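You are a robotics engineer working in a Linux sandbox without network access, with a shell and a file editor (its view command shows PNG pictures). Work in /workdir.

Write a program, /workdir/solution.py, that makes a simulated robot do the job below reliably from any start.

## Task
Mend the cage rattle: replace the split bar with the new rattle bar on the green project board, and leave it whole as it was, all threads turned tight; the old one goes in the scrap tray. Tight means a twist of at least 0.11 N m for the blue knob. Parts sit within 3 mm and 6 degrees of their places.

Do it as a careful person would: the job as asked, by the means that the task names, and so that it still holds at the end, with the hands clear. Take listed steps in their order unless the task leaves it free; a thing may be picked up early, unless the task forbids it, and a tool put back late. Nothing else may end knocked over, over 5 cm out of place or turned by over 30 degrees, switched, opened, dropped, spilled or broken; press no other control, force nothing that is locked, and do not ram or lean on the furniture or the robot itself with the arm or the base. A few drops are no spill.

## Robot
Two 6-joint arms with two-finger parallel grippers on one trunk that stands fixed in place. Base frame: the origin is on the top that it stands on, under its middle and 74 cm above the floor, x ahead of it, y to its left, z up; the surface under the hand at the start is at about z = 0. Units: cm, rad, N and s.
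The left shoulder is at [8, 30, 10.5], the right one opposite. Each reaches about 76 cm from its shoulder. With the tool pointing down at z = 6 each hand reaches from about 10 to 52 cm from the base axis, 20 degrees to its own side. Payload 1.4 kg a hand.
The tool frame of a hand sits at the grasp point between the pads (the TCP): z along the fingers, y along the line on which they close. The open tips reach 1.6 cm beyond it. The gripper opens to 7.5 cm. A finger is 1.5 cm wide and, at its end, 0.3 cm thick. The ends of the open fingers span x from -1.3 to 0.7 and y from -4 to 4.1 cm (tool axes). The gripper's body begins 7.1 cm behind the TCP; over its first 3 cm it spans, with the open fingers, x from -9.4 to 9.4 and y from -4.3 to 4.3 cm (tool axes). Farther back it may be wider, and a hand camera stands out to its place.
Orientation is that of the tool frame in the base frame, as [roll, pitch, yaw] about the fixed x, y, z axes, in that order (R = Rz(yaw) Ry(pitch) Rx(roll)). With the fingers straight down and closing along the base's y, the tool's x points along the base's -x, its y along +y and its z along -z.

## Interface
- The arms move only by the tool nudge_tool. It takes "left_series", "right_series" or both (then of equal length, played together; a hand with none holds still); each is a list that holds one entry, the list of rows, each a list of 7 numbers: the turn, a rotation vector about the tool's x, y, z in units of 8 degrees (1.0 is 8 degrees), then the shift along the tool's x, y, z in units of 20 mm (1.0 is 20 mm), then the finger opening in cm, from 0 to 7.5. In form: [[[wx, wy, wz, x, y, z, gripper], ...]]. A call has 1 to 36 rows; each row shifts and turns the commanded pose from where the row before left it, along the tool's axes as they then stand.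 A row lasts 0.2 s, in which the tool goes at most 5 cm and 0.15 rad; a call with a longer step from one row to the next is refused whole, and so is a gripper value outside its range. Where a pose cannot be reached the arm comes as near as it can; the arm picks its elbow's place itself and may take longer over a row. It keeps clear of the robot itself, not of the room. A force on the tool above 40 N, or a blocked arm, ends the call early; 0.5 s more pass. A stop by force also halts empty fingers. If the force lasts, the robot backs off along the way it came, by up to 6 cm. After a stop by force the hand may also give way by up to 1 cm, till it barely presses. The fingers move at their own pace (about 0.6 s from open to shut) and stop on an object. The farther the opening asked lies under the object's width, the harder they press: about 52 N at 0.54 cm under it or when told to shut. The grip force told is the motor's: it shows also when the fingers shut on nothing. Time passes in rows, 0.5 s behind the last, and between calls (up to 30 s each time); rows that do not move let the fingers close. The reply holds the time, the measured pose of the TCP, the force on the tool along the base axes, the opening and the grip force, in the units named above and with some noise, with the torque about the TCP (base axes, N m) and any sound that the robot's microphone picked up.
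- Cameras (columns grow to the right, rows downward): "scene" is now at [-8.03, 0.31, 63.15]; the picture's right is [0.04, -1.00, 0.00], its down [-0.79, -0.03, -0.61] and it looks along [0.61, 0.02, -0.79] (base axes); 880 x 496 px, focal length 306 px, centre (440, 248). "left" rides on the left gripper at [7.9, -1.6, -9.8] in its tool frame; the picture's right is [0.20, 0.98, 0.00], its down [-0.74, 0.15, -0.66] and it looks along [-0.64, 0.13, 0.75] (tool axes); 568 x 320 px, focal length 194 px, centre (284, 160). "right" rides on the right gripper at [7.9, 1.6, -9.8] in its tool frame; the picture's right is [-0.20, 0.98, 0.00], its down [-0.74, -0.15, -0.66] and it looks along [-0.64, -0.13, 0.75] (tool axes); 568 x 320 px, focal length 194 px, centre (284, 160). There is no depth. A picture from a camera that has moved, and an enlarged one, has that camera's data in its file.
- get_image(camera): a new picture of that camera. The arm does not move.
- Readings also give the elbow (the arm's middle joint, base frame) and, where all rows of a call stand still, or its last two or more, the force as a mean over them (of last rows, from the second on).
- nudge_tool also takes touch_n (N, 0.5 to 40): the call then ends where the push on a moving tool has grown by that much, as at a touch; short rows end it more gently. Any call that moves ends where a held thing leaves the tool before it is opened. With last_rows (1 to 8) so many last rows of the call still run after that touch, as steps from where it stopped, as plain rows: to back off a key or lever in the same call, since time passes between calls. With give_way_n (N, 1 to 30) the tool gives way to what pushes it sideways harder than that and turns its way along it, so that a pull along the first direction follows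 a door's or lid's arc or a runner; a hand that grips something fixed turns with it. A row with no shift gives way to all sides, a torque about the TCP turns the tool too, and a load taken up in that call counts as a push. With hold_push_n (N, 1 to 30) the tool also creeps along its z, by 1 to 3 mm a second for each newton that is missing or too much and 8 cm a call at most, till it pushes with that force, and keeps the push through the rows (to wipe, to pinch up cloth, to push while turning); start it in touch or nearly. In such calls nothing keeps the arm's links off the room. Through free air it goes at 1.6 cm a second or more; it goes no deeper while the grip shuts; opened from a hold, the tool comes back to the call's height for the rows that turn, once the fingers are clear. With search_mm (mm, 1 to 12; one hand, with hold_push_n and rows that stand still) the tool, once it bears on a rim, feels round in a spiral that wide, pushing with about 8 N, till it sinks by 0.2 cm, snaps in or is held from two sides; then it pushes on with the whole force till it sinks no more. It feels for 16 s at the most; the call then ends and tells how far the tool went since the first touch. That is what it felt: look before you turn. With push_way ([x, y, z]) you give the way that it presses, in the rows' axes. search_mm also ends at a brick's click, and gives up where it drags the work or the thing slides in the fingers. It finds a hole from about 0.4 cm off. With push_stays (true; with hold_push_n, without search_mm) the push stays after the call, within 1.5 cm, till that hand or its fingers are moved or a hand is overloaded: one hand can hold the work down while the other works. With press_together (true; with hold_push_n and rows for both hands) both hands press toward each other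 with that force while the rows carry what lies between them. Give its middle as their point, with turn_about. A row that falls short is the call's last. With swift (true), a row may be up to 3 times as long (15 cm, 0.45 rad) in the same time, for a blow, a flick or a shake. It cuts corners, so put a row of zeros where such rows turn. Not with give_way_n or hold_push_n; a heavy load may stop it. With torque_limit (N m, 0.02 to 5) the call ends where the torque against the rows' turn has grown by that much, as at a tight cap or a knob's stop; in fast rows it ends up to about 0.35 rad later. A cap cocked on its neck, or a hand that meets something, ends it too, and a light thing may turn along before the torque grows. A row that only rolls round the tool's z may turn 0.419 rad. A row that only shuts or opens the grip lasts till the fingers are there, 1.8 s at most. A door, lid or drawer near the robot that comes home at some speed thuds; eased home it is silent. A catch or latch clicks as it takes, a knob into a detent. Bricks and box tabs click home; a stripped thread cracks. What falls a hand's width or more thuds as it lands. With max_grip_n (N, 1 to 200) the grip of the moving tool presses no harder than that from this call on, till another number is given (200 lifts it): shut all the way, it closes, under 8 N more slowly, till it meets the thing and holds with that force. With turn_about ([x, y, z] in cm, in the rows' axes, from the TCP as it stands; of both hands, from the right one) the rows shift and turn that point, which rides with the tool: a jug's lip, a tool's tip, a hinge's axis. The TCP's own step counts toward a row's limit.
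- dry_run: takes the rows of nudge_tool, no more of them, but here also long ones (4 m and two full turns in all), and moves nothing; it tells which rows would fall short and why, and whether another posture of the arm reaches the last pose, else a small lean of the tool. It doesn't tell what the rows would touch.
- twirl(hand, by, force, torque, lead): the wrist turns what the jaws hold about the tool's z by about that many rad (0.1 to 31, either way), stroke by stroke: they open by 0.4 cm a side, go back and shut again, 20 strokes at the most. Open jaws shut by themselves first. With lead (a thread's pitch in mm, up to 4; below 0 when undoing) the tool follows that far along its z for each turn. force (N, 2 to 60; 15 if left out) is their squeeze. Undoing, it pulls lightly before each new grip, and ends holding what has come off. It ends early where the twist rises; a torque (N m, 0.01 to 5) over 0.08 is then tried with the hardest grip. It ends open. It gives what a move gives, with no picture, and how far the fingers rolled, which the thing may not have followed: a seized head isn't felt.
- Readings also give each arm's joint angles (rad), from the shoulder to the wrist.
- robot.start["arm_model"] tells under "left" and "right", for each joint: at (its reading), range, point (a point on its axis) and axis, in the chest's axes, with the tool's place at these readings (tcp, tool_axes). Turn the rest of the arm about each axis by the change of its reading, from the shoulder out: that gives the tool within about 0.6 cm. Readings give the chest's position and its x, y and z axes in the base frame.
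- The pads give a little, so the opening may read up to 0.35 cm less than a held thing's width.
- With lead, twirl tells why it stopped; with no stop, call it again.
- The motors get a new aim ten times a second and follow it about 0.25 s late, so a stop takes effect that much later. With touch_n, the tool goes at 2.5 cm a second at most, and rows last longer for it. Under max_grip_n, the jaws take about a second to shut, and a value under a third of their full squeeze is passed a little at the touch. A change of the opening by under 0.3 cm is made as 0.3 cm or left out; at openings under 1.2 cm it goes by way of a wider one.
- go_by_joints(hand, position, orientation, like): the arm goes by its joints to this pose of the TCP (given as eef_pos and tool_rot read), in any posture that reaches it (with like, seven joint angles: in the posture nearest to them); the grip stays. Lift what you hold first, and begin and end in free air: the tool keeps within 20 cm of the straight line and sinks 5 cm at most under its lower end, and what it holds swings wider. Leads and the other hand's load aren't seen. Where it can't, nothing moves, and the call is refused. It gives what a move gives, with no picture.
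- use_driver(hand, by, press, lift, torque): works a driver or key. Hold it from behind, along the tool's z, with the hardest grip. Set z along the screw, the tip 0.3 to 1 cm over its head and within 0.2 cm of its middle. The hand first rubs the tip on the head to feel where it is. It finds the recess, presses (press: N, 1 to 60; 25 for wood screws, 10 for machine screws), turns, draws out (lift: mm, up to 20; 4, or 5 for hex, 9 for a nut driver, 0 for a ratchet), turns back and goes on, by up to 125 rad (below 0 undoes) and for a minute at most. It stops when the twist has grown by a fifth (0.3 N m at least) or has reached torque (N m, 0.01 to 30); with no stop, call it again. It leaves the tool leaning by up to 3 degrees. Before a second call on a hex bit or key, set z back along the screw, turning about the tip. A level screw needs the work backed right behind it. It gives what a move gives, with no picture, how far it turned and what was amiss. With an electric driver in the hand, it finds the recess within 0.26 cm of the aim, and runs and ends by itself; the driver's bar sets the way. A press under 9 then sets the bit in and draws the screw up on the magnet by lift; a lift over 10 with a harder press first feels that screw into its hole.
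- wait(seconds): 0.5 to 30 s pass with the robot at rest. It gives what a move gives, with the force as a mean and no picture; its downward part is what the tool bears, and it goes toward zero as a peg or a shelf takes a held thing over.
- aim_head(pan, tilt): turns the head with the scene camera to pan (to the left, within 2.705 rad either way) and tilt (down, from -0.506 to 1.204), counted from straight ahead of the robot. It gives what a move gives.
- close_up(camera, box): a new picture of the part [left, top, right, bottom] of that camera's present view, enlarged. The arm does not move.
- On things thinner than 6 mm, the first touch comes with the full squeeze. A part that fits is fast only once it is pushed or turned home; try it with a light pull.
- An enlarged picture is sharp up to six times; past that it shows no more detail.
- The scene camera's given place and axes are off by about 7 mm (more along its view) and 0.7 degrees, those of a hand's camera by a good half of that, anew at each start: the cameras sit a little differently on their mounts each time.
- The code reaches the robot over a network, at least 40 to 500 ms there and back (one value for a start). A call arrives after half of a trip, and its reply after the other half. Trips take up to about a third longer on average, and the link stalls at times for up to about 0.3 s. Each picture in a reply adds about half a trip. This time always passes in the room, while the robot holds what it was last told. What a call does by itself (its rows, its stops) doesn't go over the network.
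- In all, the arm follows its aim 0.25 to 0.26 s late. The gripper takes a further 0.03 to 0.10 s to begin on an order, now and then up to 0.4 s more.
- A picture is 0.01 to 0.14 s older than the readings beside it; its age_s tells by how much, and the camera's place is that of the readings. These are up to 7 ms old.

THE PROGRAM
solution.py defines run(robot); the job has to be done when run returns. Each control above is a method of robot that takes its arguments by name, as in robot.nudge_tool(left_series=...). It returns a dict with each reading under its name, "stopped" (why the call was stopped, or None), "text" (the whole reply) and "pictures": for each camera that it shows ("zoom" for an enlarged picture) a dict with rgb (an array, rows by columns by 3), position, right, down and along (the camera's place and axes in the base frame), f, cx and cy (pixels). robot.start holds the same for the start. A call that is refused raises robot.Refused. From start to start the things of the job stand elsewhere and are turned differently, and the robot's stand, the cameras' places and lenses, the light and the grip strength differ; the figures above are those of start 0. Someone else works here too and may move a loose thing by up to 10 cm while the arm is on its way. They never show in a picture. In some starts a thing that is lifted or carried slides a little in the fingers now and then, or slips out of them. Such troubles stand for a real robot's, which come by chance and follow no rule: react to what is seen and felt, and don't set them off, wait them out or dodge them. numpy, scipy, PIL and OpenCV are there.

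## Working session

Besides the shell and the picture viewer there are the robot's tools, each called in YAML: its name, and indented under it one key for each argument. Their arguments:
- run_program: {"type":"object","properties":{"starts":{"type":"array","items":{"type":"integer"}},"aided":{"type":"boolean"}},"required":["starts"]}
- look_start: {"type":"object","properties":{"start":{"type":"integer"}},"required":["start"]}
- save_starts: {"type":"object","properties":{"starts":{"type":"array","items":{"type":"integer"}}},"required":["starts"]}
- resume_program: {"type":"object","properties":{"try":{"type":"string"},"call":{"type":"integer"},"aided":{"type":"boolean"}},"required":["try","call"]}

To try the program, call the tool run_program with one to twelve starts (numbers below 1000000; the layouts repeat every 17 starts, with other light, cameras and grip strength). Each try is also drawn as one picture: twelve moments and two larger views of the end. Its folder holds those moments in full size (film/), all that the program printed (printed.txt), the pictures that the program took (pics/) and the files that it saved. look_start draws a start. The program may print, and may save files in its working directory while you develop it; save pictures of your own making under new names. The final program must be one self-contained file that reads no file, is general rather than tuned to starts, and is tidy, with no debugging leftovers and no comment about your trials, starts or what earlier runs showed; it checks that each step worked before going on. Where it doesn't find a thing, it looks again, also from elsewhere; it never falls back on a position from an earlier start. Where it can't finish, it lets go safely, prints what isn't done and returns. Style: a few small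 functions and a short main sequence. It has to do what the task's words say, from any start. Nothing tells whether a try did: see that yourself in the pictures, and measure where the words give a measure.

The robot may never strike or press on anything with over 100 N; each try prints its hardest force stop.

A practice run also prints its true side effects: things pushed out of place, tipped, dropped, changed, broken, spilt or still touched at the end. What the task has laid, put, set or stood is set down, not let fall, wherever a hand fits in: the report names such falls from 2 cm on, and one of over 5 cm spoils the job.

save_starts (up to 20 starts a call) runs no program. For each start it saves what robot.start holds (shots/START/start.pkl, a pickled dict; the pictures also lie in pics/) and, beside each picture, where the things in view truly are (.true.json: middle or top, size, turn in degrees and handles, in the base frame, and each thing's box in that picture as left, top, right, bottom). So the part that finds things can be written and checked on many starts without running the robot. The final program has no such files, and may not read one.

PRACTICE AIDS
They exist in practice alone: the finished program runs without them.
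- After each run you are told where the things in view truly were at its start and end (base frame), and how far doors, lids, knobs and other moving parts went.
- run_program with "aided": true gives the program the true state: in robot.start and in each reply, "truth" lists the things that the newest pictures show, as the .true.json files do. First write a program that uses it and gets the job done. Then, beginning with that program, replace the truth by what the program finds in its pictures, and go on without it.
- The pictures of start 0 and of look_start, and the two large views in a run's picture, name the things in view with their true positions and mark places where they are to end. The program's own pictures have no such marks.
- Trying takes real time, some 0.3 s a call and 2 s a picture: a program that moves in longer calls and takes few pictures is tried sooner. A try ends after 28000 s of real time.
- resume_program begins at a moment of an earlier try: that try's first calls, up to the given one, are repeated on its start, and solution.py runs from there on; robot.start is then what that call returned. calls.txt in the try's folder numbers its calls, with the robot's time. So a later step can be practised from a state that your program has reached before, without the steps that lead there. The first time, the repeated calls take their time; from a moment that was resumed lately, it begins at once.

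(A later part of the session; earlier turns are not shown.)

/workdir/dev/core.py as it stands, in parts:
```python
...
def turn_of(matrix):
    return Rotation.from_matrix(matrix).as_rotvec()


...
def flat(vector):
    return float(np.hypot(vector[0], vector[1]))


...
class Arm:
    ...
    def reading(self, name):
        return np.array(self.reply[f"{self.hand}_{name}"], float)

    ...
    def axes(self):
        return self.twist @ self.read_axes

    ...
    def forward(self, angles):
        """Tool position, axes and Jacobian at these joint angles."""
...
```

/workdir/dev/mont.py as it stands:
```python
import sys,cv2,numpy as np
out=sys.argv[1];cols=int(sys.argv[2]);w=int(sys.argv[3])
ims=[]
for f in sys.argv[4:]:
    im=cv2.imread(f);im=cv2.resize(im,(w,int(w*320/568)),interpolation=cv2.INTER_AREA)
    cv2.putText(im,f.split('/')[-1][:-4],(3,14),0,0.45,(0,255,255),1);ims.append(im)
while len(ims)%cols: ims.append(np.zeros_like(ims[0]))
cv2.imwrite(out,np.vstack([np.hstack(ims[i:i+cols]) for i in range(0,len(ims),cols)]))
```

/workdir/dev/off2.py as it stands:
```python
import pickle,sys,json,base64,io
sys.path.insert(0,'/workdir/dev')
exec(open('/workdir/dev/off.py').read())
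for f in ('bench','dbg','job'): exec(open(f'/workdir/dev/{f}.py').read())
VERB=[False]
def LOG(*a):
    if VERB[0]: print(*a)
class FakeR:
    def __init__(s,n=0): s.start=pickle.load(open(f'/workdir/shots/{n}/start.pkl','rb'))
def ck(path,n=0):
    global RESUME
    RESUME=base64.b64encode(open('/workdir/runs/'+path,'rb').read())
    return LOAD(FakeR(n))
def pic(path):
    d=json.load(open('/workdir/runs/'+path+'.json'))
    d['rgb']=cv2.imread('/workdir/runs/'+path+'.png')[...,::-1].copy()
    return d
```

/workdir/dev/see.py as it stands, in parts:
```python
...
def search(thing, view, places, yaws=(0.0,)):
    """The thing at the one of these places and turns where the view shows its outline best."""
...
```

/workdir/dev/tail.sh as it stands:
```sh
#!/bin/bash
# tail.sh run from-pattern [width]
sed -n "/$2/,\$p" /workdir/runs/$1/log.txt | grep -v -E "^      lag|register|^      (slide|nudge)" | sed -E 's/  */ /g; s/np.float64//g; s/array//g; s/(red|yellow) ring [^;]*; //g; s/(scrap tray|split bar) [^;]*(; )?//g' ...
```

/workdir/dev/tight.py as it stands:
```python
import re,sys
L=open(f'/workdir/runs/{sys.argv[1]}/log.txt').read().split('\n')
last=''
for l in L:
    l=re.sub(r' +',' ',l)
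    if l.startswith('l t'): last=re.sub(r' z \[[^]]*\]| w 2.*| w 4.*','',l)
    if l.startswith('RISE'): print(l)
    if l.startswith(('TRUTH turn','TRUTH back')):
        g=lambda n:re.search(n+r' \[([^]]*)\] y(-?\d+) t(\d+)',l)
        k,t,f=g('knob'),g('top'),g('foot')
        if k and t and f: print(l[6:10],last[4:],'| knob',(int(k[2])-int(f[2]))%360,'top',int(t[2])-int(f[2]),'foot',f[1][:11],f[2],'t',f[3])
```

```bash
cd /workdir; for s in 1 2 10 12 13 14 15; do echo == $s; grep -E "^r t|refresh rattle" runs/040_start$s/log.txt | awk '/^r t/ && /w 0.0 / {print} ' | sed -E 's/  */ /g; s/ w 0.0.*//' | awk '{print}' | grep -B1 -E "F \[[-0-9. ]* ([89]|[1-9][0-9])\.[0-9]* ?\]" | cut -c1-120; done
```

```text
== 1
r t 31.4 p [32.19 -6.69 3.27] yaw -35 z [0.44 0.61] F [ 0.1 -0.9 2.6] M [-0.03 0.08 -0.02]
r t 33.8 p [32.07 -7.01 2.79] yaw -36 z [0.43 0.6 ] F [0.5 0.6 8.8] M [ 0.12 -0.11 -0.01]
r t 36.0 p [31.72 -7.35 2.04] yaw -37 z [0.42 0.58] F [ 1.7 5.9 17.7] M [ 0.08 -0.14 -0.01]
r t 38.1 p [31.51 -7.3 1.93] yaw -36 z [0.41 0.58] F [ 5.3 4.3 20.7] M [ 0.31 -0.17 0.12]
r t 40.1 p [31.6 -7.37 1.82] yaw -36 z [0.42 0.58] F [-4.4 -2.5 27.2] M [ 0.33 -0.2 0.11]
--
r t 560.4 p [32.91 -6.61 3.26] yaw -36 z [0.44 0.61] F [0. 0.6 3.3] M [-0.03 0.06 -0.02]
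r t 562.8 p [32.63 -6.89 2.83] yaw -36 z [0.44 0.6 ] F [-0.7 0.9 9.8] M [ 0.09 -0.06 -0.03]
r t 565.2 p [32.11 -7.17 2.05] yaw -37 z [0.42 0.59] F [ 4.6 3.3 16.8] M [ 0.2 -0.11 0.08]
r t 567.3 p [32.09 -7.25 1.87] yaw -37 z [0.42 0.58] F [-0.3 0. 28.1] M [ 0.26 -0.13 0.12]
== 2
r t 24.2 p [35.64 -1.02 3.27] yaw -35 z [0.44 0.62] F [ 0.2 -0.9 1.8] M [-0.08 0.01 -0.01]
r t 26.3 p [35.41 -1.14 2.83] yaw -36 z [0.43 0.61] F [-3.1 -3.2 11.5] M [ 0.08 -0.15 -0.02]
r t 28.6 p [35.13 -1.48 2.04] yaw -37 z [0.42 0.59] F [ 3. 1.2 17.5] M [ 0.28 -0.3 -0.01]
r t 30.5 p [35.17 -1.73 1.73] yaw -37 z [0.43 0.57] F [ 3.2 3.9 25.6] M [ 0.32 -0.36 0.07]
r t 32.0 p [35.24 -1.68 1.77] yaw -37 z [0.42 0.57] F [-4.6 -2.6 27.9] M [ 0.35 -0.39 0. ]
--
r t 480.4 p [35.99 -1.14 3.29] yaw -33 z [0.42 0.63] F [ 0.4 -0.9 2.5] M [-0.01 0.05 0.04]
r t 482.5 p [35.9 -1.43 2.83] yaw -34 z [0.42 0.61] F [-2.1 -0.6 10.6] M [ 0.13 -0.11 0.07]
r t 484.9 p [35.61 -1.68 2.3 ] yaw -35 z [0.41 0.6 ] F [ 2.5 3.1 18.5] M [ 0.18 -0.22 0.08]
r t 486.8 p [35.64 -1.92 1.78] yaw -35 z [0.41 0.58] F [-1.3 1.2 25.1] M [ 0.28 -0.38 -0.01]
r t 488.5 p [35.49 -1.82 1.73] yaw -35 z [0.41 0.58] F [ 2.4 1.4 28.3] M [ 0.31 -0.4 0.02]
== 10
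r t 21.3 p [30.8 -6.44 3.31] yaw -36 z [0.45 0.61] F [ 0. -0.2 2.4] M [ 0. 0.08 -0.01]
r t 23.3 p [30.83 -6.93 2.79] yaw -36 z [0.45 0.59] F [-3.4 -1.5 12.3] M [ 0.04 -0.14 -0.05]
r t 25.3 p [30.47 -7.26 2.03] yaw -37 z [0.44 0.57] F [ 1.4 5.8 17.1] M [ 0.2 -0.3 -0.07]
r t 26.9 p [30.27 -7.16 1.89] yaw -37 z [0.43 0.57] F [ 4.2 1.3 22.9] M [ 0.35 -0.37 0.02]
r t 28.5 p [30.34 -7.21 1.82] yaw -37 z [0.44 0.57] F [ 0.4 0. 29.7] M [ 0.34 -0.24 0.06]
--
r t 484.2 p [31.01 -6.43 3.34] yaw -35 z [0.43 0.63] F [-0.6 0.7 3.2] M [-0.02 0.07 -0.04]
r t 486.2 p [30.92 -6.76 2.85] yaw -35 z [0.43 0.61] F [ 1.6 1.5 10.5] M [ 0.05 -0.09 -0.01]
r t 488.0 p [30.59 -6.85 2.34] yaw -35 z [0.42 0.6 ] F [ 1. 0.6 16.3] M [ 0.24 -0.23 0.03]
r t 489.7 p [30.61 -7.14 1.88] yaw -35 z [0.42 0.58] F [ 4.8 2.6 26.3] M [ 0.29 -0.28 0.06]
== 12
r t 29.2 p [36.97 0.19 3.31] yaw -35 z [0.43 0.61] F [-0.2 0.2 1.5] M [-0.12 0.06 -0.05]
r t 31.3 p [36.7 -0.02 2.82] yaw -35 z [0.42 0.61] F [-1.3 -0.2 9.8] M [ 0.08 -0.16 -0.08]
r t 33.6 p [36.38 -0.26 2.18] yaw -35 z [0.41 0.6 ] F [ 3.6 2.5 17.2] M [ 0.16 -0.18 0.01]
r t 35.6 p [36.29 -0.37 1.79] yaw -35 z [0.41 0.58] F [ 0.8 3.6 23.1] M [ 0.32 -0.28 0.08]
r t 37.1 p [36.21 -0.34 1.68] yaw -36 z [0.41 0.58] F [ 0.9 1.9 27.5] M [ 0.32 -0.35 0.08]
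--
r t 495.4 p [37.11 0.24 3.4 ] yaw -35 z [0.43 0.63] F [-0.9 -0.4 1.5] M [-0.07 0. -0.04]
r t 497.6 p [36.95 -0.03 2.85] yaw -35 z [0.42 0.61] F [-1.3 -1.8 11.5] M [ 0.08 -0.14 -0.04]
r t 499.8 p [36.57 -0.27 2.16] yaw -36 z [0.41 0.6 ] F [ 2.3 1.8 18.7] M [ 0.23 -0.24 0.04]
r t 501.8 p [36.52 -0.46 1.76] yaw -36 z [0.41 0.58] F [ 5.2 5.8 24. ] M [ 0.28 -0.25 0.07]
r t 503.6 p [36.66 -0.48 1.75] yaw -36 z [0.41 0.58] F [-5.7 -1.7 28.5] M [ 0.23 -0.3 0.01]
== 13
r t 22.7 p [36.55 -0.73 3.31] yaw -35 z [0.44 0.62] F [-2. -1.6 2. ] M [-0.05 0.04 0.03]
r t 24.8 p [36.37 -0.96 2.79] yaw -36 z [0.42 0.61] F [-1.7 -2.6 12.5] M [ 0.08 -0.13 -0.01]
r t 27.1 p [35.87 -1.3 2.06] yaw -37 z [0.41 0.6 ] F [ 4. 3.8 18.5] M [ 0.29 -0.21 0.08]
r t 28.8 p [35.82 -1.42 1.79] yaw -37 z [0.41 0.58] F [ 2.5 2.7 26.1] M [ 0.27 -0.17 0.13]
--
r t 476.1 p [36.6 -0.73 3.35] yaw -34 z [0.42 0.63] F [-2.7 -1. 2.6] M [-0.06 0.04 -0.05]
r t 478.2 p [36.37 -1.08 2.85] yaw -34 z [0.42 0.62] F [1.4 2.2 9.4] M [ 0.1 -0.13 -0.01]
r t 480.3 p [35.96 -1.14 2.34] yaw -34 z [0.4 0.61] F [ 2.6 1.7 18.7] M [ 0.23 -0.19 0.06]
r t 482.2 p [35.97 -1.4 1.78] yaw -35 z [0.39 0.6 ] F [ 0.5 1.2 27.6] M [ 0.23 -0.18 0.1 ]
== 14
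r t 22.6 p [37.21 -1.35 3.22] yaw -36 z [0.45 0.61] F [-1.3 -1.4 2.3] M [ 0. 0.09 -0.02]
r t 24.6 p [37.08 -1.59 2.67] yaw -37 z [0.44 0.6 ] F [-0.4 0.4 10.5] M [ 0.12 -0.1 0.02]
r t 26.6 p [36.66 -1.88 2.18] yaw -37 z [0.43 0.58] F [ 4. 3.4 18.5] M [ 0.23 -0.15 0.05]
r t 28.1 p [36.68 -2.11 1.7 ] yaw -37 z [0.44 0.57] F [ 2.1 5.1 20.2] M [ 0.36 -0.17 0.08]
r t 29.7 p [36.65 -2.14 1.56] yaw -37 z [0.43 0.56] F [ 3.6 4.4 28.6] M [ 0.27 -0.13 0.14]
--
r t 484.1 p [37.3 -1.59 3.27] yaw -35 z [0.44 0.61] F [0.2 0.2 3. ] M [-0.03 0.01 0.06]
r t 486.1 p [37.2 -1.83 2.76] yaw -36 z [0.43 0.6 ] F [ 0. 0.1 11.5] M [ 0.01 -0.08 0. ]
r t 488.1 p [36.89 -2.01 2.2 ] yaw -37 z [0.42 0.59] F [ 1. 1.4 17.9] M [ 0.25 -0.23 0.08]
r t 489.9 p [36.81 -2.18 1.69] yaw -37 z [0.41 0.58] F [ 1.1 5.3 24.1] M [ 0.35 -0.34 0.11]
r t 491.2 p [36.67 -2.12 1.65] yaw -37 z [0.41 0.58] F [ 2. 1.3 26.8] M [ 0.3 -0.3 0.08]
== 15
r t 19.4 p [37.82 -1.27 3.34] yaw -35 z [0.44 0.61] F [-0.4 0.1 2.5] M [-0.04 0.07 -0.01]
r t 21.5 p [37.37 -1.54 2.87] yaw -36 z [0.43 0.61] F [3. 2.7 9.1] M [ 0.07 -0.01 0. ]
r t 23.5 p [37.11 -1.77 2.33] yaw -37 z [0.41 0.6 ] F [-0.3 1.7 17.8] M [ 0.19 -0.12 0.05]
r t 25.5 p [36.83 -1.84 1.77] yaw -37 z [0.4 0.59] F [-0.3 3.4 25.4] M [ 0.25 -0.25 -0.02]
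r t 26.9 p [36.67 -1.71 1.75] yaw -37 z [0.39 0.59] F [ 4.7 3.7 27.3] M [ 0.16 -0.13 0.02]
```

```bash
cd /workdir; ls runs/040_start0/pics runs/040_start0/film; python3 dev/mont.py /tmp/a.png 2 700 $(ls runs/040_start0/pics/*right.png | tail -2) $(ls runs/040_start0/film/* | tail -2)
```

```text
runs/040_start0/film:
00_0s.png
01_6s.png
02_6s.png
03_6s.png
04_9s.png
05_9s.png
06_16s.png
07_16s.png
08_22s.png
09_28s.png
10_28s.png
11_29s.png

runs/040_start0/pics:
000_left.json
000_left.png
000_right.json
000_right.png
000_scene.json
000_scene.png
002_left.json
002_left.png
003_zoom.json
003_zoom.png
005_right.json
005_right.png
006_zoom.json
006_zoom.png
009_scene.json
009_scene.png
010_zoom.json
010_zoom.png
011_zoom.json
011_zoom.png
012_zoom.json
012_zoom.png
013_zoom.json
013_zoom.png
014_zoom.json
014_zoom.png
015_zoom.json
015_zoom.png
016_zoom.json
016_zoom.png
017_scene.json
017_scene.png
019_right.json
019_right.png
022_right.json
022_right.png
```

```bash
cd /workdir/dev; cat > e21.py <<'EOF'
exec(open('/workdir/dev/off2.py').read())
for s in (1,2,10,12,13,14,15):
  for c in ('take_knob_off','put_top_back'):
    try: b=ck(f'040_start{s}/ck_{c}.pkl',s)
    except Exception as e: continue
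    a=b.right
    q=a.angles
    p0,A0,J=a.forward(q);p1,A1,_=a.forward(q+a.lag)
    tip=a.tcp+1.6*a.axes[:,2]
    print(s,c,'lag',a.lag*1000,'dp',p1-p0,round(np.linalg.norm(p1-p0),2),'da',round(np.linalg.norm(turn_of(A1@A0.T)),3),'tip',(tip-b.foot.place),round(flat(tip-b.foot.place),2),a.reading('contact_force'))
EOF
python3 e21.py; grep -A3 -B3 blocked ../runs/040_start0/log.txt | tail -3; tail -5 ../runs/040_start0/calls.txt
```

```text
1 take_knob_off lag [  3.9   22.88  -0.    24.84 305.71 199.52 -76.72] dp [-4.39 -5.57 -6.41] 9.56 da 0.396 tip [-1.43 -2.38  1.33] 2.78 [-4.4 -2.5 27.2]
1 put_top_back lag [  0.6   19.52   0.    20.56 311.63 170.19 -77.87] dp [-4.56 -5.11 -6.12] 9.19 da 0.379 tip [-0.87 -2.34  1.39] 2.49 [-0.3  0.  28.1]
2 take_knob_off lag [ -5.69  27.11  -0.    29.01 307.6  187.79 -81.86] dp [-4.59 -6.18 -6.42] 10.02 da 0.4 tip [-0.97 -2.32  1.43] 2.52 [-4.6 -2.6 27.9]
2 put_top_back lag [ -3.08  33.14   0.    23.16 361.91 155.88 -86.72] dp [-5.96 -6.12 -6.5 ] 10.74 da 0.431 tip [-0.63 -2.36  1.46] 2.44 [ 2.4  1.4 28.3]
10 take_knob_off lag [  3.92  19.53  -0.    23.75 317.67 208.38 -73.47] dp [-4.81 -5.59 -6.04] 9.54 da 0.404 tip [-1.31 -2.3   1.42] 2.65 [ 0.4  0.  29.7]
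10 put_top_back lag [ -1.39  20.07   0.    18.84 318.44 197.09 -78.81] dp [-4.71 -5.34 -5.84] 9.21 da 0.392 tip [-0.91 -2.27  1.45] 2.45 [ 4.8  2.6 26.3]
12 take_knob_off lag [ -1.24  29.87  -0.    20.91 365.15 181.66 -80.05] dp [-5.33 -6.39 -6.93] 10.83 da 0.443 tip [-1.05 -2.32  1.42] 2.55 [ 0.9  1.9 27.5]
12 put_top_back lag [ -2.15  28.32   0.    25.93 289.56 196.03 -75.31] dp [-3.9  -5.78 -6.55] 9.57 da 0.387 tip [-0.87 -2.4   1.38] 2.56 [-5.7 -1.7 28.5]
13 take_knob_off lag [ -3.33  26.51  -0.    28.36 326.8  164.14 -78.37] dp [-4.96 -6.28 -6.5 ] 10.31 da 0.408 tip [-0.96 -2.29  1.41] 2.48 [ 2.5  2.7 26.1]
13 put_top_back lag [  0.6   22.25  -0.    28.11 319.15 161.44 -80.35] dp [-4.92 -5.91 -6.25] 9.91 da 0.394 tip [-0.83 -2.34  1.39] 2.48 [ 0.5  1.2 27.6]
14 take_knob_off lag [  1.31  35.17  -0.    26.95 362.06 189.24 -85.88] dp [-5.44 -6.62 -7.42] 11.34 da 0.454 tip [-0.89 -2.31  1.41] 2.47 [ 3.6  4.4 28.6]
15 take_knob_off lag [  1.23  28.89  -0.    31.81 368.12 123.03 -93.57] dp [-6.18 -6.29 -7.03] 11.27 da 0.437 tip [-0.42 -2.46  1.42] 2.49 [ 4.7  3.7 27.3]
r t 26.1 p [25.05 -0.95  1.93] yaw -36 z [0.42 0.58] F [ 4.1  6.6 15.4] M [ 0.3  -0.24  0.02] w 0.0 38.5   
r t 27.6 p [24.85 -0.89  1.82] yaw -35 z [0.42 0.58] F [ 1.6  0.  22.7] M [ 0.38 -0.26  0.07] w 0.0 38.9   
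r t 28.9 p [25.56 -0.33  2.94] yaw -36 z [0.44 0.6 ] F [-0.1 -1.3  5.9] M [ 0.01 -0.05 -0.02] w 0.0 38.6  stopped in row 4 (right hand): the arm was blocked; the commanded pose is now the measured one ['stops so far: 1', 'stopped in row 4 (right hand): the arm was blocked; the commanded pose is now the measured one']
24 21.6 s nudge_tool
25 23.8 s nudge_tool
26 26.1 s nudge_tool
27 27.6 s nudge_tool
28 28.9 s nudge_tool
```

```bash
cd /workdir/dev; cat t22.py; echo ----; cat t20.py | tail -30; for r in 037_start2 037_start7; do echo == $r; python3 tight.py $r | tail -32 | cut -c1-170; done
```

```text
def run(robot):
    global TRACE
    TRACE=lambda *a:None
    rng=np.random.default_rng(0)
    arm=Arm(robot,'left')
    arm.grip=KNOB.posed([0,0,3.0])
    goals=rng.normal(0,0.17,(8,3))
    def plain(way):
        q=arm.angles+arm.lag
        arm.aim([q,q+np.linalg.pinv(arm.forward(q)[2])@np.r_[way,0,0,0]],step=0.4,rest=1); arm.lag=np.clip(arm.lag,-PLAY,PLAY)
    def fol(thr):
        def f(way):
            THR[0]=thr; arm.go([(arm.tcp+way,arm.axes)],step=0.6)
        return f
    def direct(way):
        q=arm.angles;change=np.linalg.pinv(arm.forward(q)[2])@np.r_[way,0,0,0]
        lag=np.where(np.abs(change)>0.001,PLAY*np.sign(change),arm.lag)
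        arm.aim([q+arm.lag,q+change+lag],step=0.8,rest=1); arm.lag=np.clip(arm.lag,-PLAY,PLAY)
    for k,(p,yaw) in enumerate((([28,28,6],-0.4),([44,22,14],-0.9))):
      for name,f in (('plain',plain),('f2',fol(0.002)),('f1',fol(0.001)),('direct',direct)):
        arm.go([(np.array(p,float),pointing_down(yaw,0.3))])
        home=arm.load.place;a0=arm.axes
        errs=[]
        for goal in goals:
            e=[]
            for n in range(3):
                f(0.85*(home+goal-arm.load.place)); e.append(flat(home+goal-arm.load.place))
            errs.append(e)
        devs=[]
        for s in (-1,1,-1,1):
            dev=[]
            for n in range(4):
                miss=home-arm.load.place
                f(np.r_[0.7*miss[:2],0.25*s]);dev.append(flat(home-arm.load.place))
            devs.append(dev)
        LOG('RES',k,name,np.sqrt(np.mean(np.square(errs),0)),np.sqrt(np.mean(np.square(devs),0)),np.degrees(turn_of(arm.axes@a0.T)))
----
    if learn: self.pl=np.clip(self.pl+np.where(rev,0.2*(change-moved)*sense,0),0.3*PLAY,3*PLAY)
    self.lag=np.where(np.abs(moved)>0.0015,self.pl*np.sign(moved),np.clip(self.lag,-self.pl,self.pl))
def run(robot):
    robot = Counting(robot)
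    bench = LOAD(robot); BENCH.append(bench)
    arm=bench.left
    global TRACE,LOG
    TRACE=lambda *a:None
    arm.slide(arm.load.place+3*UP,stride=0.5)
    home=arm.load.place
    rng=np.random.default_rng(0)
    goals=rng.normal(0,0.17,(12,3))
    old=Arm.step
    for name,f,g in (('plain',lambda w:old(arm,w),0.8),('play',lambda w:step2(arm,w),0.9),('wrist',lambda w:step2(arm,w,True),0.9)):
        arm.pl=PLAY.copy(); counts=[];first=[]
        for goal in goals:
            for k in range(7):
                miss=home+goal-arm.load.place
                if k==1: first.append(np.linalg.norm(miss*[1,1,0.5]))
                if np.linalg.norm(miss*[1,1,0.5])<0.07: break
                f(g*miss)
            counts.append(k)
        LOG('RES',name,counts,np.array(first),1000*arm.pl,np.degrees(arm.load.axes[:2,2]))
        for s in (-1,1,-1,1):
            goal=home+(s-1)*UP*1.0;dev=[]
            for k in range(14):
                miss=goal-arm.load.place; dev.append(flat(miss))
                if abs(miss[2])<0.1: break
                f(np.r_[0.7*miss[:2],np.clip(miss[2],-0.25,0.25)])
            LOG('RES   slide',s,np.array(dev))
== 037_start2
== 037_start7
```

```bash
cd /workdir/dev; for r in 033_start2 034_start2 035_start2 039_start2; do echo == $r; python3 tight.py $r 2>/dev/null | tail -26 | sed -E 's/ p \[[^]]*\]//' | cut -c1-150; done; ls ../runs | tr '\n' ' '
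```

```text
== 033_start2
== 034_start2
== 035_start2
turn 597.9 yaw 6 F [ 0.1 -0.9 10.1] M [-0.07 -0.02 0.04] | knob 1 top 1 foot 37.04 2.53  96 t 0
turn 599.5 yaw -5 F [ 0. -1.6 13.6] M [0.1 0. 0.07] | knob 349 top 1 foot 37.04 2.53  96 t 0
turn 601.1 yaw -17 F [-5.6 4.2 9.8] M [-0.11 -0.04 0.08] | knob 338 top 1 foot 37.04 2.53  96 t 0
turn 602.7 yaw -28 F [-5.2 4.8 11.4] M [-0.05 -0.02 0.06] | knob 327 top 1 foot 37.04 2.53  96 t 0
turn 604.3 yaw -39 F [-6.4 5.2 10.4] M [-0.09 -0.08 0.07] | knob 315 top 1 foot 37.04 2.53  96 t 0
turn 605.9 yaw -51 F [-5.3 5.2 9.1] M [-0.06 -0.05 0.02] | knob 304 top 0 foot 37.04 2.53  96 t 0
turn 607.5 yaw -62 F [-5.4 5.1 9.4] M [-0.08 0.02 0.06] | knob 292 top 0 foot 37.04 2.53  96 t 0
turn 609.0 yaw -73 F [-6.2 5.8 7.9] M [ 0.02 -0.14 0.06] | knob 281 top 0 foot 37.04 2.53  96 t 0
turn 610.6 yaw -84 F [-6.6 5.4 9.3] M [ 0.04 -0.06 0.04] | knob 270 top 0 foot 37.14 2.53  96 t 0
turn 612.2 yaw -96 F [-6.4 6.6 6.8] M [ 0.01 -0.18 0.05] | knob 259 top 0 foot 37.14 2.53  96 t 0
== 039_start2
turn 896.4 yaw 14 F [ 3. -2.8 4.8] M [-0.15 -0.18 0.04] | knob 164 top 0 foot 37.24 2.53  96 t 0
turn 898.3 yaw 8 F [ 2.5 -3. 5. ] M [-0.13 -0.14 0.08] | knob 158 top 0 foot 37.34 2.53  96 t 0
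turn 900.3 yaw 2 F [ 2.3 -2.8 4.8] M [ 0.03 -0.1 0.04] | knob 152 top 0 foot 37.34 2.53  96 t 0
turn 902.3 yaw -4 F [ 2.6 -1.9 3.2] M [-0.12 -0.09 0.08] | knob 146 top 0 foot 37.34 2.53  96 t 0
turn 904.2 yaw -9 F [-3.2 2.8 -0.3] M [-0.02 -0.03 0.06] | knob 141 top 0 foot 37.34 2.53  96 t 0
turn 906.2 yaw -15 F [-3.7 2. 0.1] M [-0.06 -0.07 0.08] | knob 135 top -1 foot 37.34 2.53  96 t 0
turn 908.2 yaw -21 F [ 2.6 -2.7 4.5] M [-0.03 0.1 0.09] | knob 130 top -1 foot 37.34 2.53  96 t 0
back 912.0 yaw 19 F [-3.2 3.1 -1.9] M [-0.04 -0.03 -0.04] | knob 130 top -1 foot 37.34 2.53  96 t 0
RISE 0.02258515310901643
turn 916.6 yaw 13 F [ 2.2 -1.7 4.1] M [-0.08 -0.04 0.06] | knob 122 top -1 foot 37.34 2.53  96 t 0
turn 918.6 yaw 7 F [ 3. -3. 4.7] M [-0.06 0.09 0.11] | knob 116 top -1 foot 37.34 2.53  96 t 0
turn 920.6 yaw 2 F [ 2.4 -3.3 3.8] M [-0.03 -0.06 0.12] | knob 110 top -2 foot 37.34 2.53  96 t 0
turn 922.5 yaw -4 F [0.7 0. 0.8] M [-0.05 0.02 0.14] | knob 106 top -1 foot 37.34 2.53  95 t 0
turn 924.5 yaw -10 F [ 2.3 -2. 2.8] M [-0.05 -0.01 0.17] | knob 100 top -1 foot 37.34 2.53  95 t 0
turn 926.5 yaw -15 F [ 2.4 -1.2 6.5] M [-0.06 0.06 0.19] | knob 94 top -1 foot 37.34 2.53  95 t 0
turn 928.5 yaw -21 F [ 2.9 -1.9 4.8] M [-0.08 0.05 0.22] | knob 89 top -2 foot 37.44 2.53  95 t 0
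back 932.3 yaw 19 F [-3.7 3.8 -1.7] M [-0.03 -0.02 -0.04] | knob 91 top 0 foot 37.44 2.53  94 t 0
RISE 0.008795646786921907
turn 937.9 yaw 14 F [ 2.4 -2.2 5.1] M [-0.12 -0.09 0.15] | knob 86 top 0 foot 37.44 2.53  94 t 0
turn 940.1 yaw 7 F [-4.5 2.6 0.1] M [-0.03 -0.03 0.14] | knob 79 top -1 foot 37.44 2.53  94 t 0
turn 942.1 yaw 2 F [ 3. -3. 6.] M [-0.07 -0.03 0.23] | knob 73 top -1 foot 37.44 2.53  94 t 0
turn 944.1 yaw -4 F [ 3.3 -1.6 4.4] M [-0.11 -0.04 0.3 ] | knob 68 top -1 foot 37.44 2.53  94 t 0
turn 946.0 yaw -10 F [ 2.9 -3.4 5.9] M [ 0.01 -0.02 0.34] | knob 63 top -1 foot 37.44 2.53  93 t 0
turn 948.0 yaw -15 F [ 2. -1.8 2.8] M [-0.06 0. 0.35] | knob 58 top -1 foot 37.54 2.43  92 t 0
turn 950.0 yaw -21 F [-4.2 3.4 -0.5] M [0.02 0.02 0.42] | knob 53 top -1 foot 37.54 2.43  92 t 0
back 953.9 yaw 19 F [-3.5 3.9 -2.1] M [-0.06 0.02 -0.07] | knob 55 top -1 foot 37.54 2.43  92 t 0
002_start1 003_start11 004_start0 005_start0 005_start1 006_start0 006_start1 007_start0 007_start1 008_start0 009_start0 009_start1 009_start2 010_start0 011_start0 012_start0 013_start0 014_start0 015_start0 016_start0 017_start0 018_start0 019_start0 020_start0 021_start0 022_start1 023_start2 023_start3 023_start4 023_start5 023_start6 023_start7 023_start8 023_start9 024_start2 025_start2 025_start3 026_start2 027_start2 028_start2 029_start2 029_start3 029_start4 030_start3 031_start3 032_start2 032_start3 032_start4 033_start2 034_start2 035_start2 036_start2 036_start4 036_start7 037_start2 037_start7 038_start2 039_start2 040_start0 040_start1 040_start10 040_start12 040_start13 040_start14 040_start15 040_start2 
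```

```bash
cd /workdir; grep -E "^(RISE|SNUG|TRUTH stroke|l t)" runs/040_start1/log.txt | sed -n '/RISE 1[5-9]/,$p' | sed -E 's/  */ /g; s/ z \[[^]]*\]//; s/ w [0-9].*//' | grep -v SNUG | head -90 | tail -62 | cut -c1-180
```

```text
l t 359.2 p [23.7 14.47 2.48] yaw -42 F [ 2.3 -1.3 3.7] M [0.02 0.11 0.04]
l t 361.4 p [23.74 14.49 5.4 ] yaw -41 F [ 1. -0.9 -2.8] M [-0.02 -0.06 0.02]
l t 367.0 p [33.72 -3.36 14.23] yaw -67 F [-1. 0.4 0.6] M [-0.01 -0.06 0.04]
l t 369.9 p [33.88 -3.15 11.81] yaw -67 F [ 1.3 -1.7 0.2] M [0.06 0. 0.03]
l t 372.4 p [33.73 -3.19 10.59] yaw -67 F [ 1.3 -1.2 -0.8] M [0.03 0.04 0.01]
l t 374.7 p [33.87 -3.24 10.67] yaw -68 F [ 1.4 -1.1 0.3] M [0.01 0.04 0.01]
l t 376.2 p [34.05 -3.23 10.63] yaw -67 F [-4.5 4.6 -1.7] M [-0.07 -0.03 -0.06]
l t 377.8 p [33.9 -3.21 10.48] yaw -67 F [ 3.1 -3.7 1.9] M [-0.01 0.1 0.03]
l t 379.5 p [33.9 -3.24 10.51] yaw -68 F [-0.6 -1.6 0.7] M [ 0.02 0.04 -0.03]
l t 381.1 p [33.86 -3.26 11. ] yaw -68 F [-2.2 1.1 -2.9] M [-0.05 0. -0.02]
l t 382.5 p [33.94 -3.25 11.52] yaw -68 F [-4.3 3.9 -2.6] M [-0.02 0.01 0.01]
l t 384.1 p [33.89 -3.22 12.02] yaw -68 F [-4.1 4.1 -2.3] M [-0.08 0. 0.04]
l t 385.6 p [33.92 -3.23 12.57] yaw -68 F [-4. 3.9 -3.5] M [-0.03 0.03 0.02]
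l t 387.1 p [33.9 -3.16 12.82] yaw -68 F [-1.3 1. -3.6] M [-0.01 -0.01 -0.02]
l t 388.6 p [33.86 -3.21 13.38] yaw -68 F [-1.2 0.4 -2.6] M [-0.06 -0.06 -0.02]
l t 390.1 p [33.81 -3.19 13.65] yaw -68 F [-0.9 0.1 -3.7] M [-0.1 -0.04 0.01]
l t 391.6 p [33.64 -3. 14.37] yaw -68 F [-2.7 2.2 -2.8] M [-0.08 -0.01 -0.01]
l t 393.2 p [33.85 -3.25 14.62] yaw -67 F [ 1.8 -1.2 0.7] M [-0.03 0. -0.05]
l t 397.4 p [25.2 5.05 5.19] yaw -23 F [ 0.3 -0.2 2.1] M [ 0.03 0.07 -0.04]
l t 399.7 p [25.24 5.41 4.29] yaw -23 F [ 2.3 -2.3 0.2] M [ 0.03 0.05 -0.04]
l t 401.2 p [25.32 5.38 4.02] yaw -23 F [-2.8 2. 1.1] M [-0.01 0.07 -0.04]
l t 402.8 p [25.31 5.34 3.94] yaw -24 F [-2.8 2.7 6. ] M [ 0.13 -0.04 -0.01]
l t 404.3 p [25.29 5.34 3.92] yaw -24 F [-1. 0.6 11.1] M [ 0.2 0.08 -0.05]
l t 405.6 p [25.32 5.23 3.84] yaw -23 F [-0.7 -0.2 6.1] M [ 0.19 -0.06 -0.04]
l t 407.5 p [25.53 5.37 6.54] yaw -23 F [-0.1 0. -3. ] M [ 0.02 -0.1 -0.01]
l t 412.9 p [32.81 32.07 15.1 ] yaw 17 F [-3.5 -1. -2.4] M [0.05 0.01 0.03]
l t 480.4 p [33.63 9.74 11.18] yaw -37 F [-3.1 1.7 -1.6] M [0. 0.07 0.03]
l t 483.1 p [33.4 9.82 8.76] yaw -36 F [-3.2 2.6 -0.5] M [-0.03 0.05 -0.03]
l t 485.5 p [33.59 9.72 7.55] yaw -36 F [ 1.1 -1.3 0.6] M [-0.05 0.04 0. ]
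l t 487.8 p [33.56 9.72 7.52] yaw -36 F [ 2.3 -3.4 0.1] M [-0.03 0. 0.03]
l t 489.4 p [33.49 9.81 7.65] yaw -36 F [ 1.3 -0.8 -1.1] M [-0.05 -0.02 0.04]
l t 491.3 p [33.47 9.85 7.68] yaw -37 F [-1.4 0.6 -0.3] M [-0.05 0. -0.03]
l t 492.9 p [33.49 9.84 8.07] yaw -37 F [ 0.4 -0.7 -1.2] M [-0.02 -0.01 0.02]
l t 494.4 p [33.51 9.88 8.65] yaw -37 F [-0.3 -1.2 -2.7] M [-0.03 -0.02 -0.02]
l t 496.0 p [33.5 9.89 9.2 ] yaw -37 F [ 0.1 0. -2.3] M [-0.08 -0.01 0.01]
l t 497.5 p [33.43 9.85 9.79] yaw -37 F [ 0.7 -0.8 -1.5] M [-0.05 -0.01 0. ]
l t 499.1 p [33.47 9.88 10. ] yaw -37 F [-0.6 1.6 -1.8] M [-0.07 0. 0.02]
l t 503.5 p [40.25 -3.35 10.58] yaw -99 F [-4.5 5.2 -2.1] M [ 0.05 -0.06 0.04]
l t 507.9 p [36.65 -2.85 10.28] yaw -99 F [ 1.2 0. -1.1] M [ 0. 0.09 -0.02]
l t 509.5 p [36.68 -3.01 9.91] yaw -98 F [ 2.8 -2.6 1.8] M [ 0.01 0.06 -0.05]
l t 511.1 p [36.83 -3.07 9.83] yaw -98 F [1.2 0. 1.6] M [ 0.05 0.05 -0.04]
l t 512.6 p [36.83 -3.18 9.76] yaw -99 F [-4.1 5. -2.1] M [-0.01 0.01 0.01]
l t 516.3 p [36.79 -2.97 9.27] yaw -99 F [ 5.7 -5.2 1.4] M [0.03 0.05 0.01]
l t 517.9 p [36.8 -3. 9.24] yaw -99 F [ 4.2 -4.5 1.3] M [ 0.03 0.03 -0.02]
l t 519.5 p [36.66 -3.05 9.64] yaw -99 F [-4.1 3.8 -2.5] M [-0.06 0.01 -0.03]
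l t 521.0 p [36.68 -3.05 9.31] yaw -99 F [ 1.6 -1.4 0.8] M [0.01 0.07 0.02]
l t 522.5 p [36.74 -3.06 9.24] yaw -99 F [-4.7 4.4 -2.5] M [-0.03 0. 0.04]
l t 524.1 p [36.63 -3.02 9.2 ] yaw -99 F [-2.6 2.2 -2.6] M [-0.06 0. -0.01]
l t 526.3 p [36.67 -3.01 8.75] yaw -99 F [ 2.5 -1.8 2.4] M [ 0.02 0.06 -0.02]
l t 527.8 p [36.69 -3.05 8.43] yaw -99 F [ 5. -4.5 2. ] M [0.06 0.03 0.03]
l t 529.4 p [36.78 -3.09 8.4 ] yaw -99 F [-0.6 -0.1 1.7] M [0.09 0.02 0.04]
l t 530.9 p [36.67 -3.03 8.04] yaw -99 F [ 2.6 -1.6 4.7] M [0.07 0. 0.01]
l t 535.1 p [36.66 -3.3 8.04] yaw -99 F [-3.6 3.8 -1.3] M [-0.02 0.02 0.03]
l t 537.3 p [36.82 -3.27 11.56] yaw -99 F [-4.5 5.1 -2.6] M [ 0. -0.05 0.04]
l t 543.2 p [32.97 31.86 14.85] yaw 18 F [-3.5 -0.9 -1.6] M [-0.04 -0.05 -0.03]
l t 571.8 p [25.57 5.66 7.52] yaw -43 F [-2.5 3.6 -1.6] M [ 0.01 0.09 -0.01]
l t 574.4 p [25.5 5.43 5.44] yaw -43 F [-0.4 0.8 1.1] M [0.04 0.03 0.03]
l t 576.6 p [25.31 5.65 5.19] yaw -43 F [ 1.5 -2.8 1. ] M [ 0.02 0.04 -0.02]
l t 578.5 p [25.25 5.52 3.94] yaw -43 F [-0.5 -0.8 1.1] M [ 0.02 -0.01 0.07]
l t 580.8 p [25.21 5.53 3.95] yaw -43 F [-1.4 0.3 -1.4] M [-0.04 -0.05 0.04]
l t 582.4 p [25.3 5.53 4. ] yaw -44 F [ 0.4 1. -1.3] M [-0.02 -0.01 0.02]
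l t 584.3 p [25.35 5.57 4.07] yaw -44 F [-0.6 1.3 -0.6] M [-0.03 0. -0.01]
```

```bash
cd /workdir; cat > dev/snug.py <<'EOF'
import re,sys
for run in sys.argv[1:]:
    L=open(f'/workdir/runs/{run}/log.txt').read().split('\n')
    out=[];cur='';F=''
    for l in L:
        l=re.sub(r' +',' ',l).replace('[ ','[')
        if l.startswith('l t'): F=re.search(r'F \[([^]]*)\]',l)[1].split()[2]
        if l.startswith('RISE'): cur='R'+l.split()[-1]
        if l.startswith('TRUTH stroke'):
            g=lambda n:re.search(n+r' \[([^]]*)\] y(-?\d+) t(\d+)',l)
            k,t,f=g('knob'),g('top'),g('foot')
            if k and t and f: cur+=f' k{(int(k[2])-int(f[2]))%360} top{(int(t[2])-int(f[2])+36)%72-36} foot{f[2]}'
            out.append(cur)
        if l.startswith('SNUG'): out[-1]+=f' {l.split()[1]}({round(float(F))})'
    print('==',run); print('\n'.join(o for o in out[-int(14):] if '(' in o or o is out[-1]))
EOF
python3 dev/snug.py 040_start1 040_start10 040_start12 040_start13 | cut -c1-140
```

```text
== 040_start1
R0.036 k217 top0 foot73 0.04(5) 0.03(0) 0.04(6) 0.06(0) 0.04(6) 0.04(0) 0.02(2) 0.06(4)
R0.027 k186 top0 foot71 0.04(4) 0.04(4) 0.06(0) 0.07(4) 0.09(4) 0.09(2) 0.14(-2) 0.06(-3)
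R0.022 k149 top-1 foot63 0.13(7) 0.09(6) 0.09(3) 0.11(2) 0.09(0) 0.21(5) 0.23(5) 0.25(4)
R0.006 k119 top-1 foot50 0.14(0) 0.16(-1) 0.13(0) 0.16(-1) 0.13(2) 0.16(0) 0.23(0) 0.15(1)
R0.002 k98 top-1 foot25 0.26(5) 0.19(4) 0.13(-3) 0.17(2) 0.18(2) 0.28(4) 0.19(0) 0.19(2)
R0.01 k87 top-1 foot-9 0.21(4) 0.11(3) 0.12(1) 0.14(2) 0.25(-3) 0.19(0) 0.25(3) 0.19(3)
== 040_start10
R0.057 k0 top-1 foot92 0.06(2) 0.07(4) 0.07(3) 0.05(3) 0.07(1) 0.08(4) 0.09(-2) 0.05(7)
R0.04 k316 top-1 foot92 0.03(5) 0.05(4) 0.04(4) 0.06(0) 0.05(-3) 0.09(3) 0.06(6) 0.1(3)
R0.028 k270 top-1 foot92 0.03(1) 0.03(2) 0.01(3) 0.05(0) 0.09(4) 0.09(2) 0.05(2) 0.09(0)
R0.031 k223 top0 foot91 0.05(3) 0.04(5) 0.06(4) 0.06(5) 0.08(7) 0.08(5) 0.07(4) 0.07(4)
R0.026 k175 top0 foot91 0.08(3) 0.05(0) 0.1(3) 0.05(2) 0.07(1) 0.06(1) 0.07(6) 0.1(4)
R0.015 k122 top-1 foot91 0.06(5) 0.09(6) 0.12(3) 0.14(6) 0.18(3) 0.17(4) 0.21(5) 0.22(1)
R0.01 k80 top-1 foot90 0.26(4) 0.3(5) 0.34(0)
== 040_start12
R0.055 k355 top0 foot91 0.09(4) 0.04(0) 0.07(4) 0.06(5) 0.09(2) 0.09(1) 0.08(8) 0.05(4)
R0.039 k311 top0 foot91 0.05(-2) 0.06(0) 0.07(2) 0.04(2) 0.07(2) 0.07(0) 0.06(2) 0.08(2)
R0.026 k266 top0 foot90 0.08(4) 0.09(3) 0.08(3) 0.05(4) 0.08(2) 0.08(1) 0.06(7) 0.07(3)
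R0.023 k222 top0 foot90 0.03(6) 0.07(2) 0.06(4) 0.06(5) 0.06(7) 0.03(6) 0.05(4) 0.04(7)
R0.018 k176 top0 foot90 0.06(2) 0.08(4) 0.08(1) 0.1(4) 0.06(3) 0.06(3) 0.09(-1) 0.06(0)
R0.014 k131 top0 foot90 0.06(0) 0.13(2) 0.06(2) 0.13(1) 0.12(0) 0.12(1) 0.15(0) 0.2(-1)
R0.005 k88 top-1 foot89 0.15(3) 0.16(3) 0.22(3) 0.27(2) 0.31(3) 0.25(1) 0.31(3) 0.32(3)
== 040_start13
R0.042 k341 top1 foot90 0.06(5) 0.1(2) 0.06(2) 0.05(-4) 0.03(4) 0.05(4) 0.05(6) 0.06(-3)
R0.029 k296 top0 foot90 0.04(5) 0.08(5) 0.09(-4) 0.11(2) 0.05(-2) 0.08(-1) 0.06(1) 0.06(-6)
R0.025 k251 top0 foot90 0.06(0) 0.09(2) 0.08(-3) 0.09(1) 0.04(3) 0.06(3) 0.08(2) 0.05(-1)
R0.028 k206 top0 foot90 0.05(0) 0.07(0) 0.01(5) 0.07(2) 0.02(5) 0.1(4) 0.06(0) 0.05(4)
R0.023 k162 top0 foot90 0.07(-4) 0.06(3) 0.06(3) 0.05(4) 0.04(0) 0.06(3) 0.07(0) 0.1(-5)
R0.019 k117 top0 foot90 0.1(-2) 0.05(3) 0.08(1) 0.07(1) 0.11(1) 0.09(5) 0.12(4) 0.2(4)
R0.005 k87 top-1 foot89 0.12(-6) 0.13(5) 0.2(1) 0.19(5) 0.18(4) 0.18(2) 0.32(-1)
```

```bash
cd /workdir; dev/tail.sh 040_start14 "CHECKPOINT new_bar" 200 | tail -22; tail -4 runs/040_start14/calls.txt; ls runs/040_start14/film
```

```text
r t 481.2 p [37.44 -1.39 4.37] yaw -35 z [0.44 0.62] F [ 3.2 2.5 -1.3] M [ 0.03 -0.03 -0.03] w 0.0 13.1 
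r t 482.4 p [37.15 -1.48 4.19] yaw -35 z [0.43 0.62] F [-0.1 0.4 -0.1] M [ 0. -0.03 -0.08] w 0.0 13.3 
r t 484.1 p [37.3 -1.59 3.27] yaw -35 z [0.44 0.61] F [0.2 0.2 3. ] M [-0.03 0.01 0.06] w 0.0 12.7 
r t 486.1 p [37.2 -1.83 2.76] yaw -36 z [0.43 0.6 ] F [ 0. 0.1 11.5] M [ 0.01 -0.08 0. ] w 0.0 12.6 
r t 488.1 p [36.89 -2.01 2.2 ] yaw -37 z [0.42 0.59] F [ 1. 1.4 17.9] M [ 0.25 -0.23 0.08] w 0.0 12.4 
r t 489.9 p [36.81 -2.18 1.69] yaw -37 z [0.41 0.58] F [ 1.1 5.3 24.1] M [ 0.35 -0.34 0.11] w 0.0 12.7 
r t 491.2 p [36.67 -2.12 1.65] yaw -37 z [0.41 0.58] F [ 2. 1.3 26.8] M [ 0.3 -0.3 0.08] w 0.0 12.7 
choose left top (2.8, 0.72, (0.0)) [(([30.83, 12.74, 7.55]), -35, (0.3)), (([30.83, 12.74, 4.05]), -35, (0.3))]
travel left [32.87 32.05 15.02] [30.83 12.74 7.55] 7.6
l t 494.7 p [30.74 12.77 7.54] yaw -35 z [ 0.24 -0.17] F [-1.7 0.8 0.7] M [0.01 0.05 0.01] w 4.58 0.0 
 refresh top [31.1 12.56 0.8 ] d [0. 0. 0.] yaw 64.9 tilt 0.0 share 1.00
l t 496.6 p [30.8 12.69 5.52] yaw -35 z [ 0.24 -0.17] F [0.2 0.7 0.8] M [ 0.05 0.05 -0.01] w 4.58 0.1 
 refresh top [31.1 12.56 0.8 ] d [-0.01 0. 0. ] yaw 64.9 tilt 0.0 share 0.97
l t 498.2 p [30.78 12.71 3.89] yaw -35 z [ 0.24 -0.17] F [-0.2 1.5 2. ] M [-0.05 0.05 -0.02] w 4.58 0.1 
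 refresh top [31.09 12.56 0.8 ] d [-0. 0. 0.] yaw 64.9 tilt 0.0 share 0.89
l t 499.8 p [30.86 12.76 3.86] yaw -35 z [ 0.24 -0.17] F [-3.7 2.3 2.6] M [-0.09 -0.07 -0.05] w 3.04 25.7 {'max_grip_n': 30} 
l t 501.1 p [30.77 12.8 4.22] yaw -35 z [ 0.24 -0.16] F [-0.4 0.2 -2.9] M [-0.04 -0.04 -0.04] w 3.04 25.4 
l t 502.3 p [30.79 12.77 4.78] yaw -35 z [ 0.24 -0.17] F [-0.5 -1.1 -2.6] M [-0.01 -0.05 0.01] w 3.04 25.7 
l t 503.4 p [30.91 12.7 4.93] yaw -35 z [ 0.24 -0.17] F [-0.3 0. -2. ] M [-0.04 -0.01 0.01] w 3.04 25.8 
choose left None (0.24, 0.3, 0.02) [(([38.51, 2.02, 14.56]), -28, (0.3)), (([38.51, 2.02, 10.36]), -28, (0.3))]
travel left [30.91 12.7 4.93] [38.51 2.02 14.56] 15.4
l t 506.4 p [31.05 12.59 14.64] yaw -35 z [ 0.25 -0.17] F [ 0.5 0.9 -1.4] M [0.01 0.02 0.02] w 0.0 6.0 stopped in row 6 (left hand): the held thing left the tool; the commanded pose is now the measure
329 501.1 s nudge_tool
330 502.3 s nudge_tool
331 503.4 s nudge_tool
332 506.4 s nudge_tool
00_0s.png
01_17s.png
02_52s.png
03_80s.png
04_109s.png
05_155s.png
06_199s.png
07_288s.png
08_352s.png
09_405s.png
10_461s.png
11_506s.png
```

```bash
cd /workdir; dev/tail.sh 040_start2 "CHECKPOINT put_top_back" 190 | tail -14; grep -E "^r t" runs/040_start2/log.txt | tail -1 | cut -c1-120;  grep DULL runs/040_start*/log.txt | sed 's/.*start//'; grep -E "TRUTH (stroke|put_top|take_knob|survey|new_bar)" runs/040_start1/log.txt | sed -E 's/.*TRUTH ([a-z_]*).*foot (\[[^]]*\] y-?[0-9]+ t[0-9]+).*/\1 \2/' | sed -E 's/  */ /g' | tr '\n' ';' | cut -c1-900
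```

```text
l t 584.3 p [36.75 2.15 13.14] yaw 18 z [0.25 0.11] F [-1.7 1.2 1.4] M [0.05 0.02 0.01] w 2.53 36.5 
 refresh rattle [37.32 2.21 0.8 ] d [0. 0. 0.] yaw 145.8 tilt 0.0 share 0.78
 load knob [37.19 2.4 11.36] d [ 0.16 0.03 -0.09] axis [-1.07 -2.48] share 0.80
l t 586.5 p [36.8 2.11 13.78] yaw 18 z [0.23 0.08] F [-3. 3.5 -2.2] M [ 0.03 -0.06 0.02] w 2.52 36.0 
l t 587.8 p [36.87 2.06 13.45] yaw 18 z [0.23 0.08] F [ 0.8 -1.4 1.7] M [ 0. -0.03 0.06] w 2.52 36.3 
l t 589.1 p [36.87 1.95 13.18] yaw 18 z [0.23 0.08] F [ 1.2 -1.5 1.4] M [ 0.06 0.01 -0.04] w 2.52 36.6 
 refresh rattle [37.32 2.22 0.8 ] d [-0. 0.01 0. ] yaw 145.9 tilt 0.0 share 0.79
 load knob [37.43 2.15 11.23] d [ 0.07 -0.02 -0.01] axis [-1.8 -0.36] share 0.76
l t 591.2 p [36.78 2.18 13.63] yaw 18 z [0.2 0.07] F [-4.6 3.4 -3.5] M [-0.03 -0.05 0.05] w 2.52 36.8 
l t 592.5 p [36.86 2.05 13.51] yaw 18 z [0.2 0.07] F [-0.5 0.1 0.8] M [0.07 0. 0.07] w 2.52 36.7 
l t 593.8 p [36.79 2. 12.94] yaw 18 z [0.2 0.07] F [ 4. -2. 1.6] M [0.05 0.01 0.02] w 2.52 36.5 
 refresh rattle [37.32 2.21 0.8 ] d [-0. -0.01 0. ] yaw 145.7 tilt 0.0 share 0.77
 load knob [37.31 2.24 11.01] d [0.02 0.02 0.02] axis [-1.1 0.06] share 0.73
l t 596.1 p [36.92 2.1 12.67] yaw 18 z [0.2 0.08] F [-3.2 2.6 -2.9] M [-0.01 -0.04 0.01] w 2.52 36.5 stopped in row 3 (right hand): the force on the tool passed its limit at 40 N (the readin
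r t 488.5 p [35.49 -1.82  1.73] yaw -35 z [0.41 0.58] F [ 2.4  1.4 28.3] M [ 0.31 -0.4   0.02] w 0.0 10.5   
1/log.txt:DULL [0.54 0.03 0.04 0.04 0.01] [114, 74, 85, 106, 79]
10/log.txt:DULL [0.4  0.   0.01 0.01 0.  ] [114, 74, 85, 106, 79]
12/log.txt:DULL [0.   0.46 0.   0.02 0.04] [81, 112, 67, 86, 85]
13/log.txt:DULL [0.47 0.01 0.   0.02 0.  ] [112, 68, 85, 84, 102]
14/log.txt:DULL [0.72 0.01 0.04 0.04 0.02] [112, 67, 84, 84, 81]
15/log.txt:DULL [0.14 0.23 0.19 0.27 0.06] [104, 111, 68, 101, 85]
15/log.txt:DULL [0.16 0.24 0.17 0.18 0.06] [180, 222, 155, 207, 174]
15/log.txt:DULL [0.16 0.26 0.18 0.13 0.06] [261, 269, 221, 343, 260]
2/log.txt:DULL [0.   0.   0.   0.33 0.  ] [81, 85, 100, 135, 68]
survey [33.68 -3.41 5.7 ] y90 t0;take_knob_off [33.98 -3.41 5.6 ] y90 t0;new_bar [34.08 -3.41 5.7 ] y90 t0;put_top_back [34.08 -3.41 5.6 ] y90 t0;stroke [34.08 -3.41 5.6 ] y90 t0;stroke [34.18 -3.41 5.6 ] y90 t0;stroke [34.18 -3.41 5.6 ] y90 t0;stroke [34.18 -3.41 5.6 ] y90 t0;stroke [34.18 -3.41 5.6 ] y90 t0;stroke [34.18 -3.41 5.6 ] y90 t0;stroke [34.18 -3.41 5.7 ] y90 t0;stroke [34.28 -3.31 5.7 ] y89 t0;stroke [34.28 -3.31 5.7 ] y89 t0;stroke [34.28 -3.21 5.7 ] y89 t0;stroke [34.38 -3.31 5.7 ] y87 t0;stroke [34.28 -3.31 5.7 ] y85 t0;stroke [34.38 -3.31 5.7 ] y84 t0;stroke [34.48 -3.31 5.7 ] y82 t0;stroke [34.58 -3.41 5.7 ] y80 t0;stroke [34.58 -3.41 5.7 ] y78 t0;stroke [34.68 -3.51 5.7 ] y75 t0;stroke [34.78 -3.61 5.7 ] y73 t0;stroke [34.68 -3.71 5.7 ] y71 t0;stroke [34.88 -4.11 5.7 ] y63 t0;stroke [35.28 -4.31 5.7 ] y50 t0;stroke [35.88 -4.91 5.7 ] y25 t0;stroke [35.98 -5.71 5.7 ] y-
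```

```bash
cd /workdir; python3 dev/mont.py /tmp/a.png 3 520 $(ls runs/040_start15/pics/*zoom.png | tail -6)
```

```text
(no output)
```

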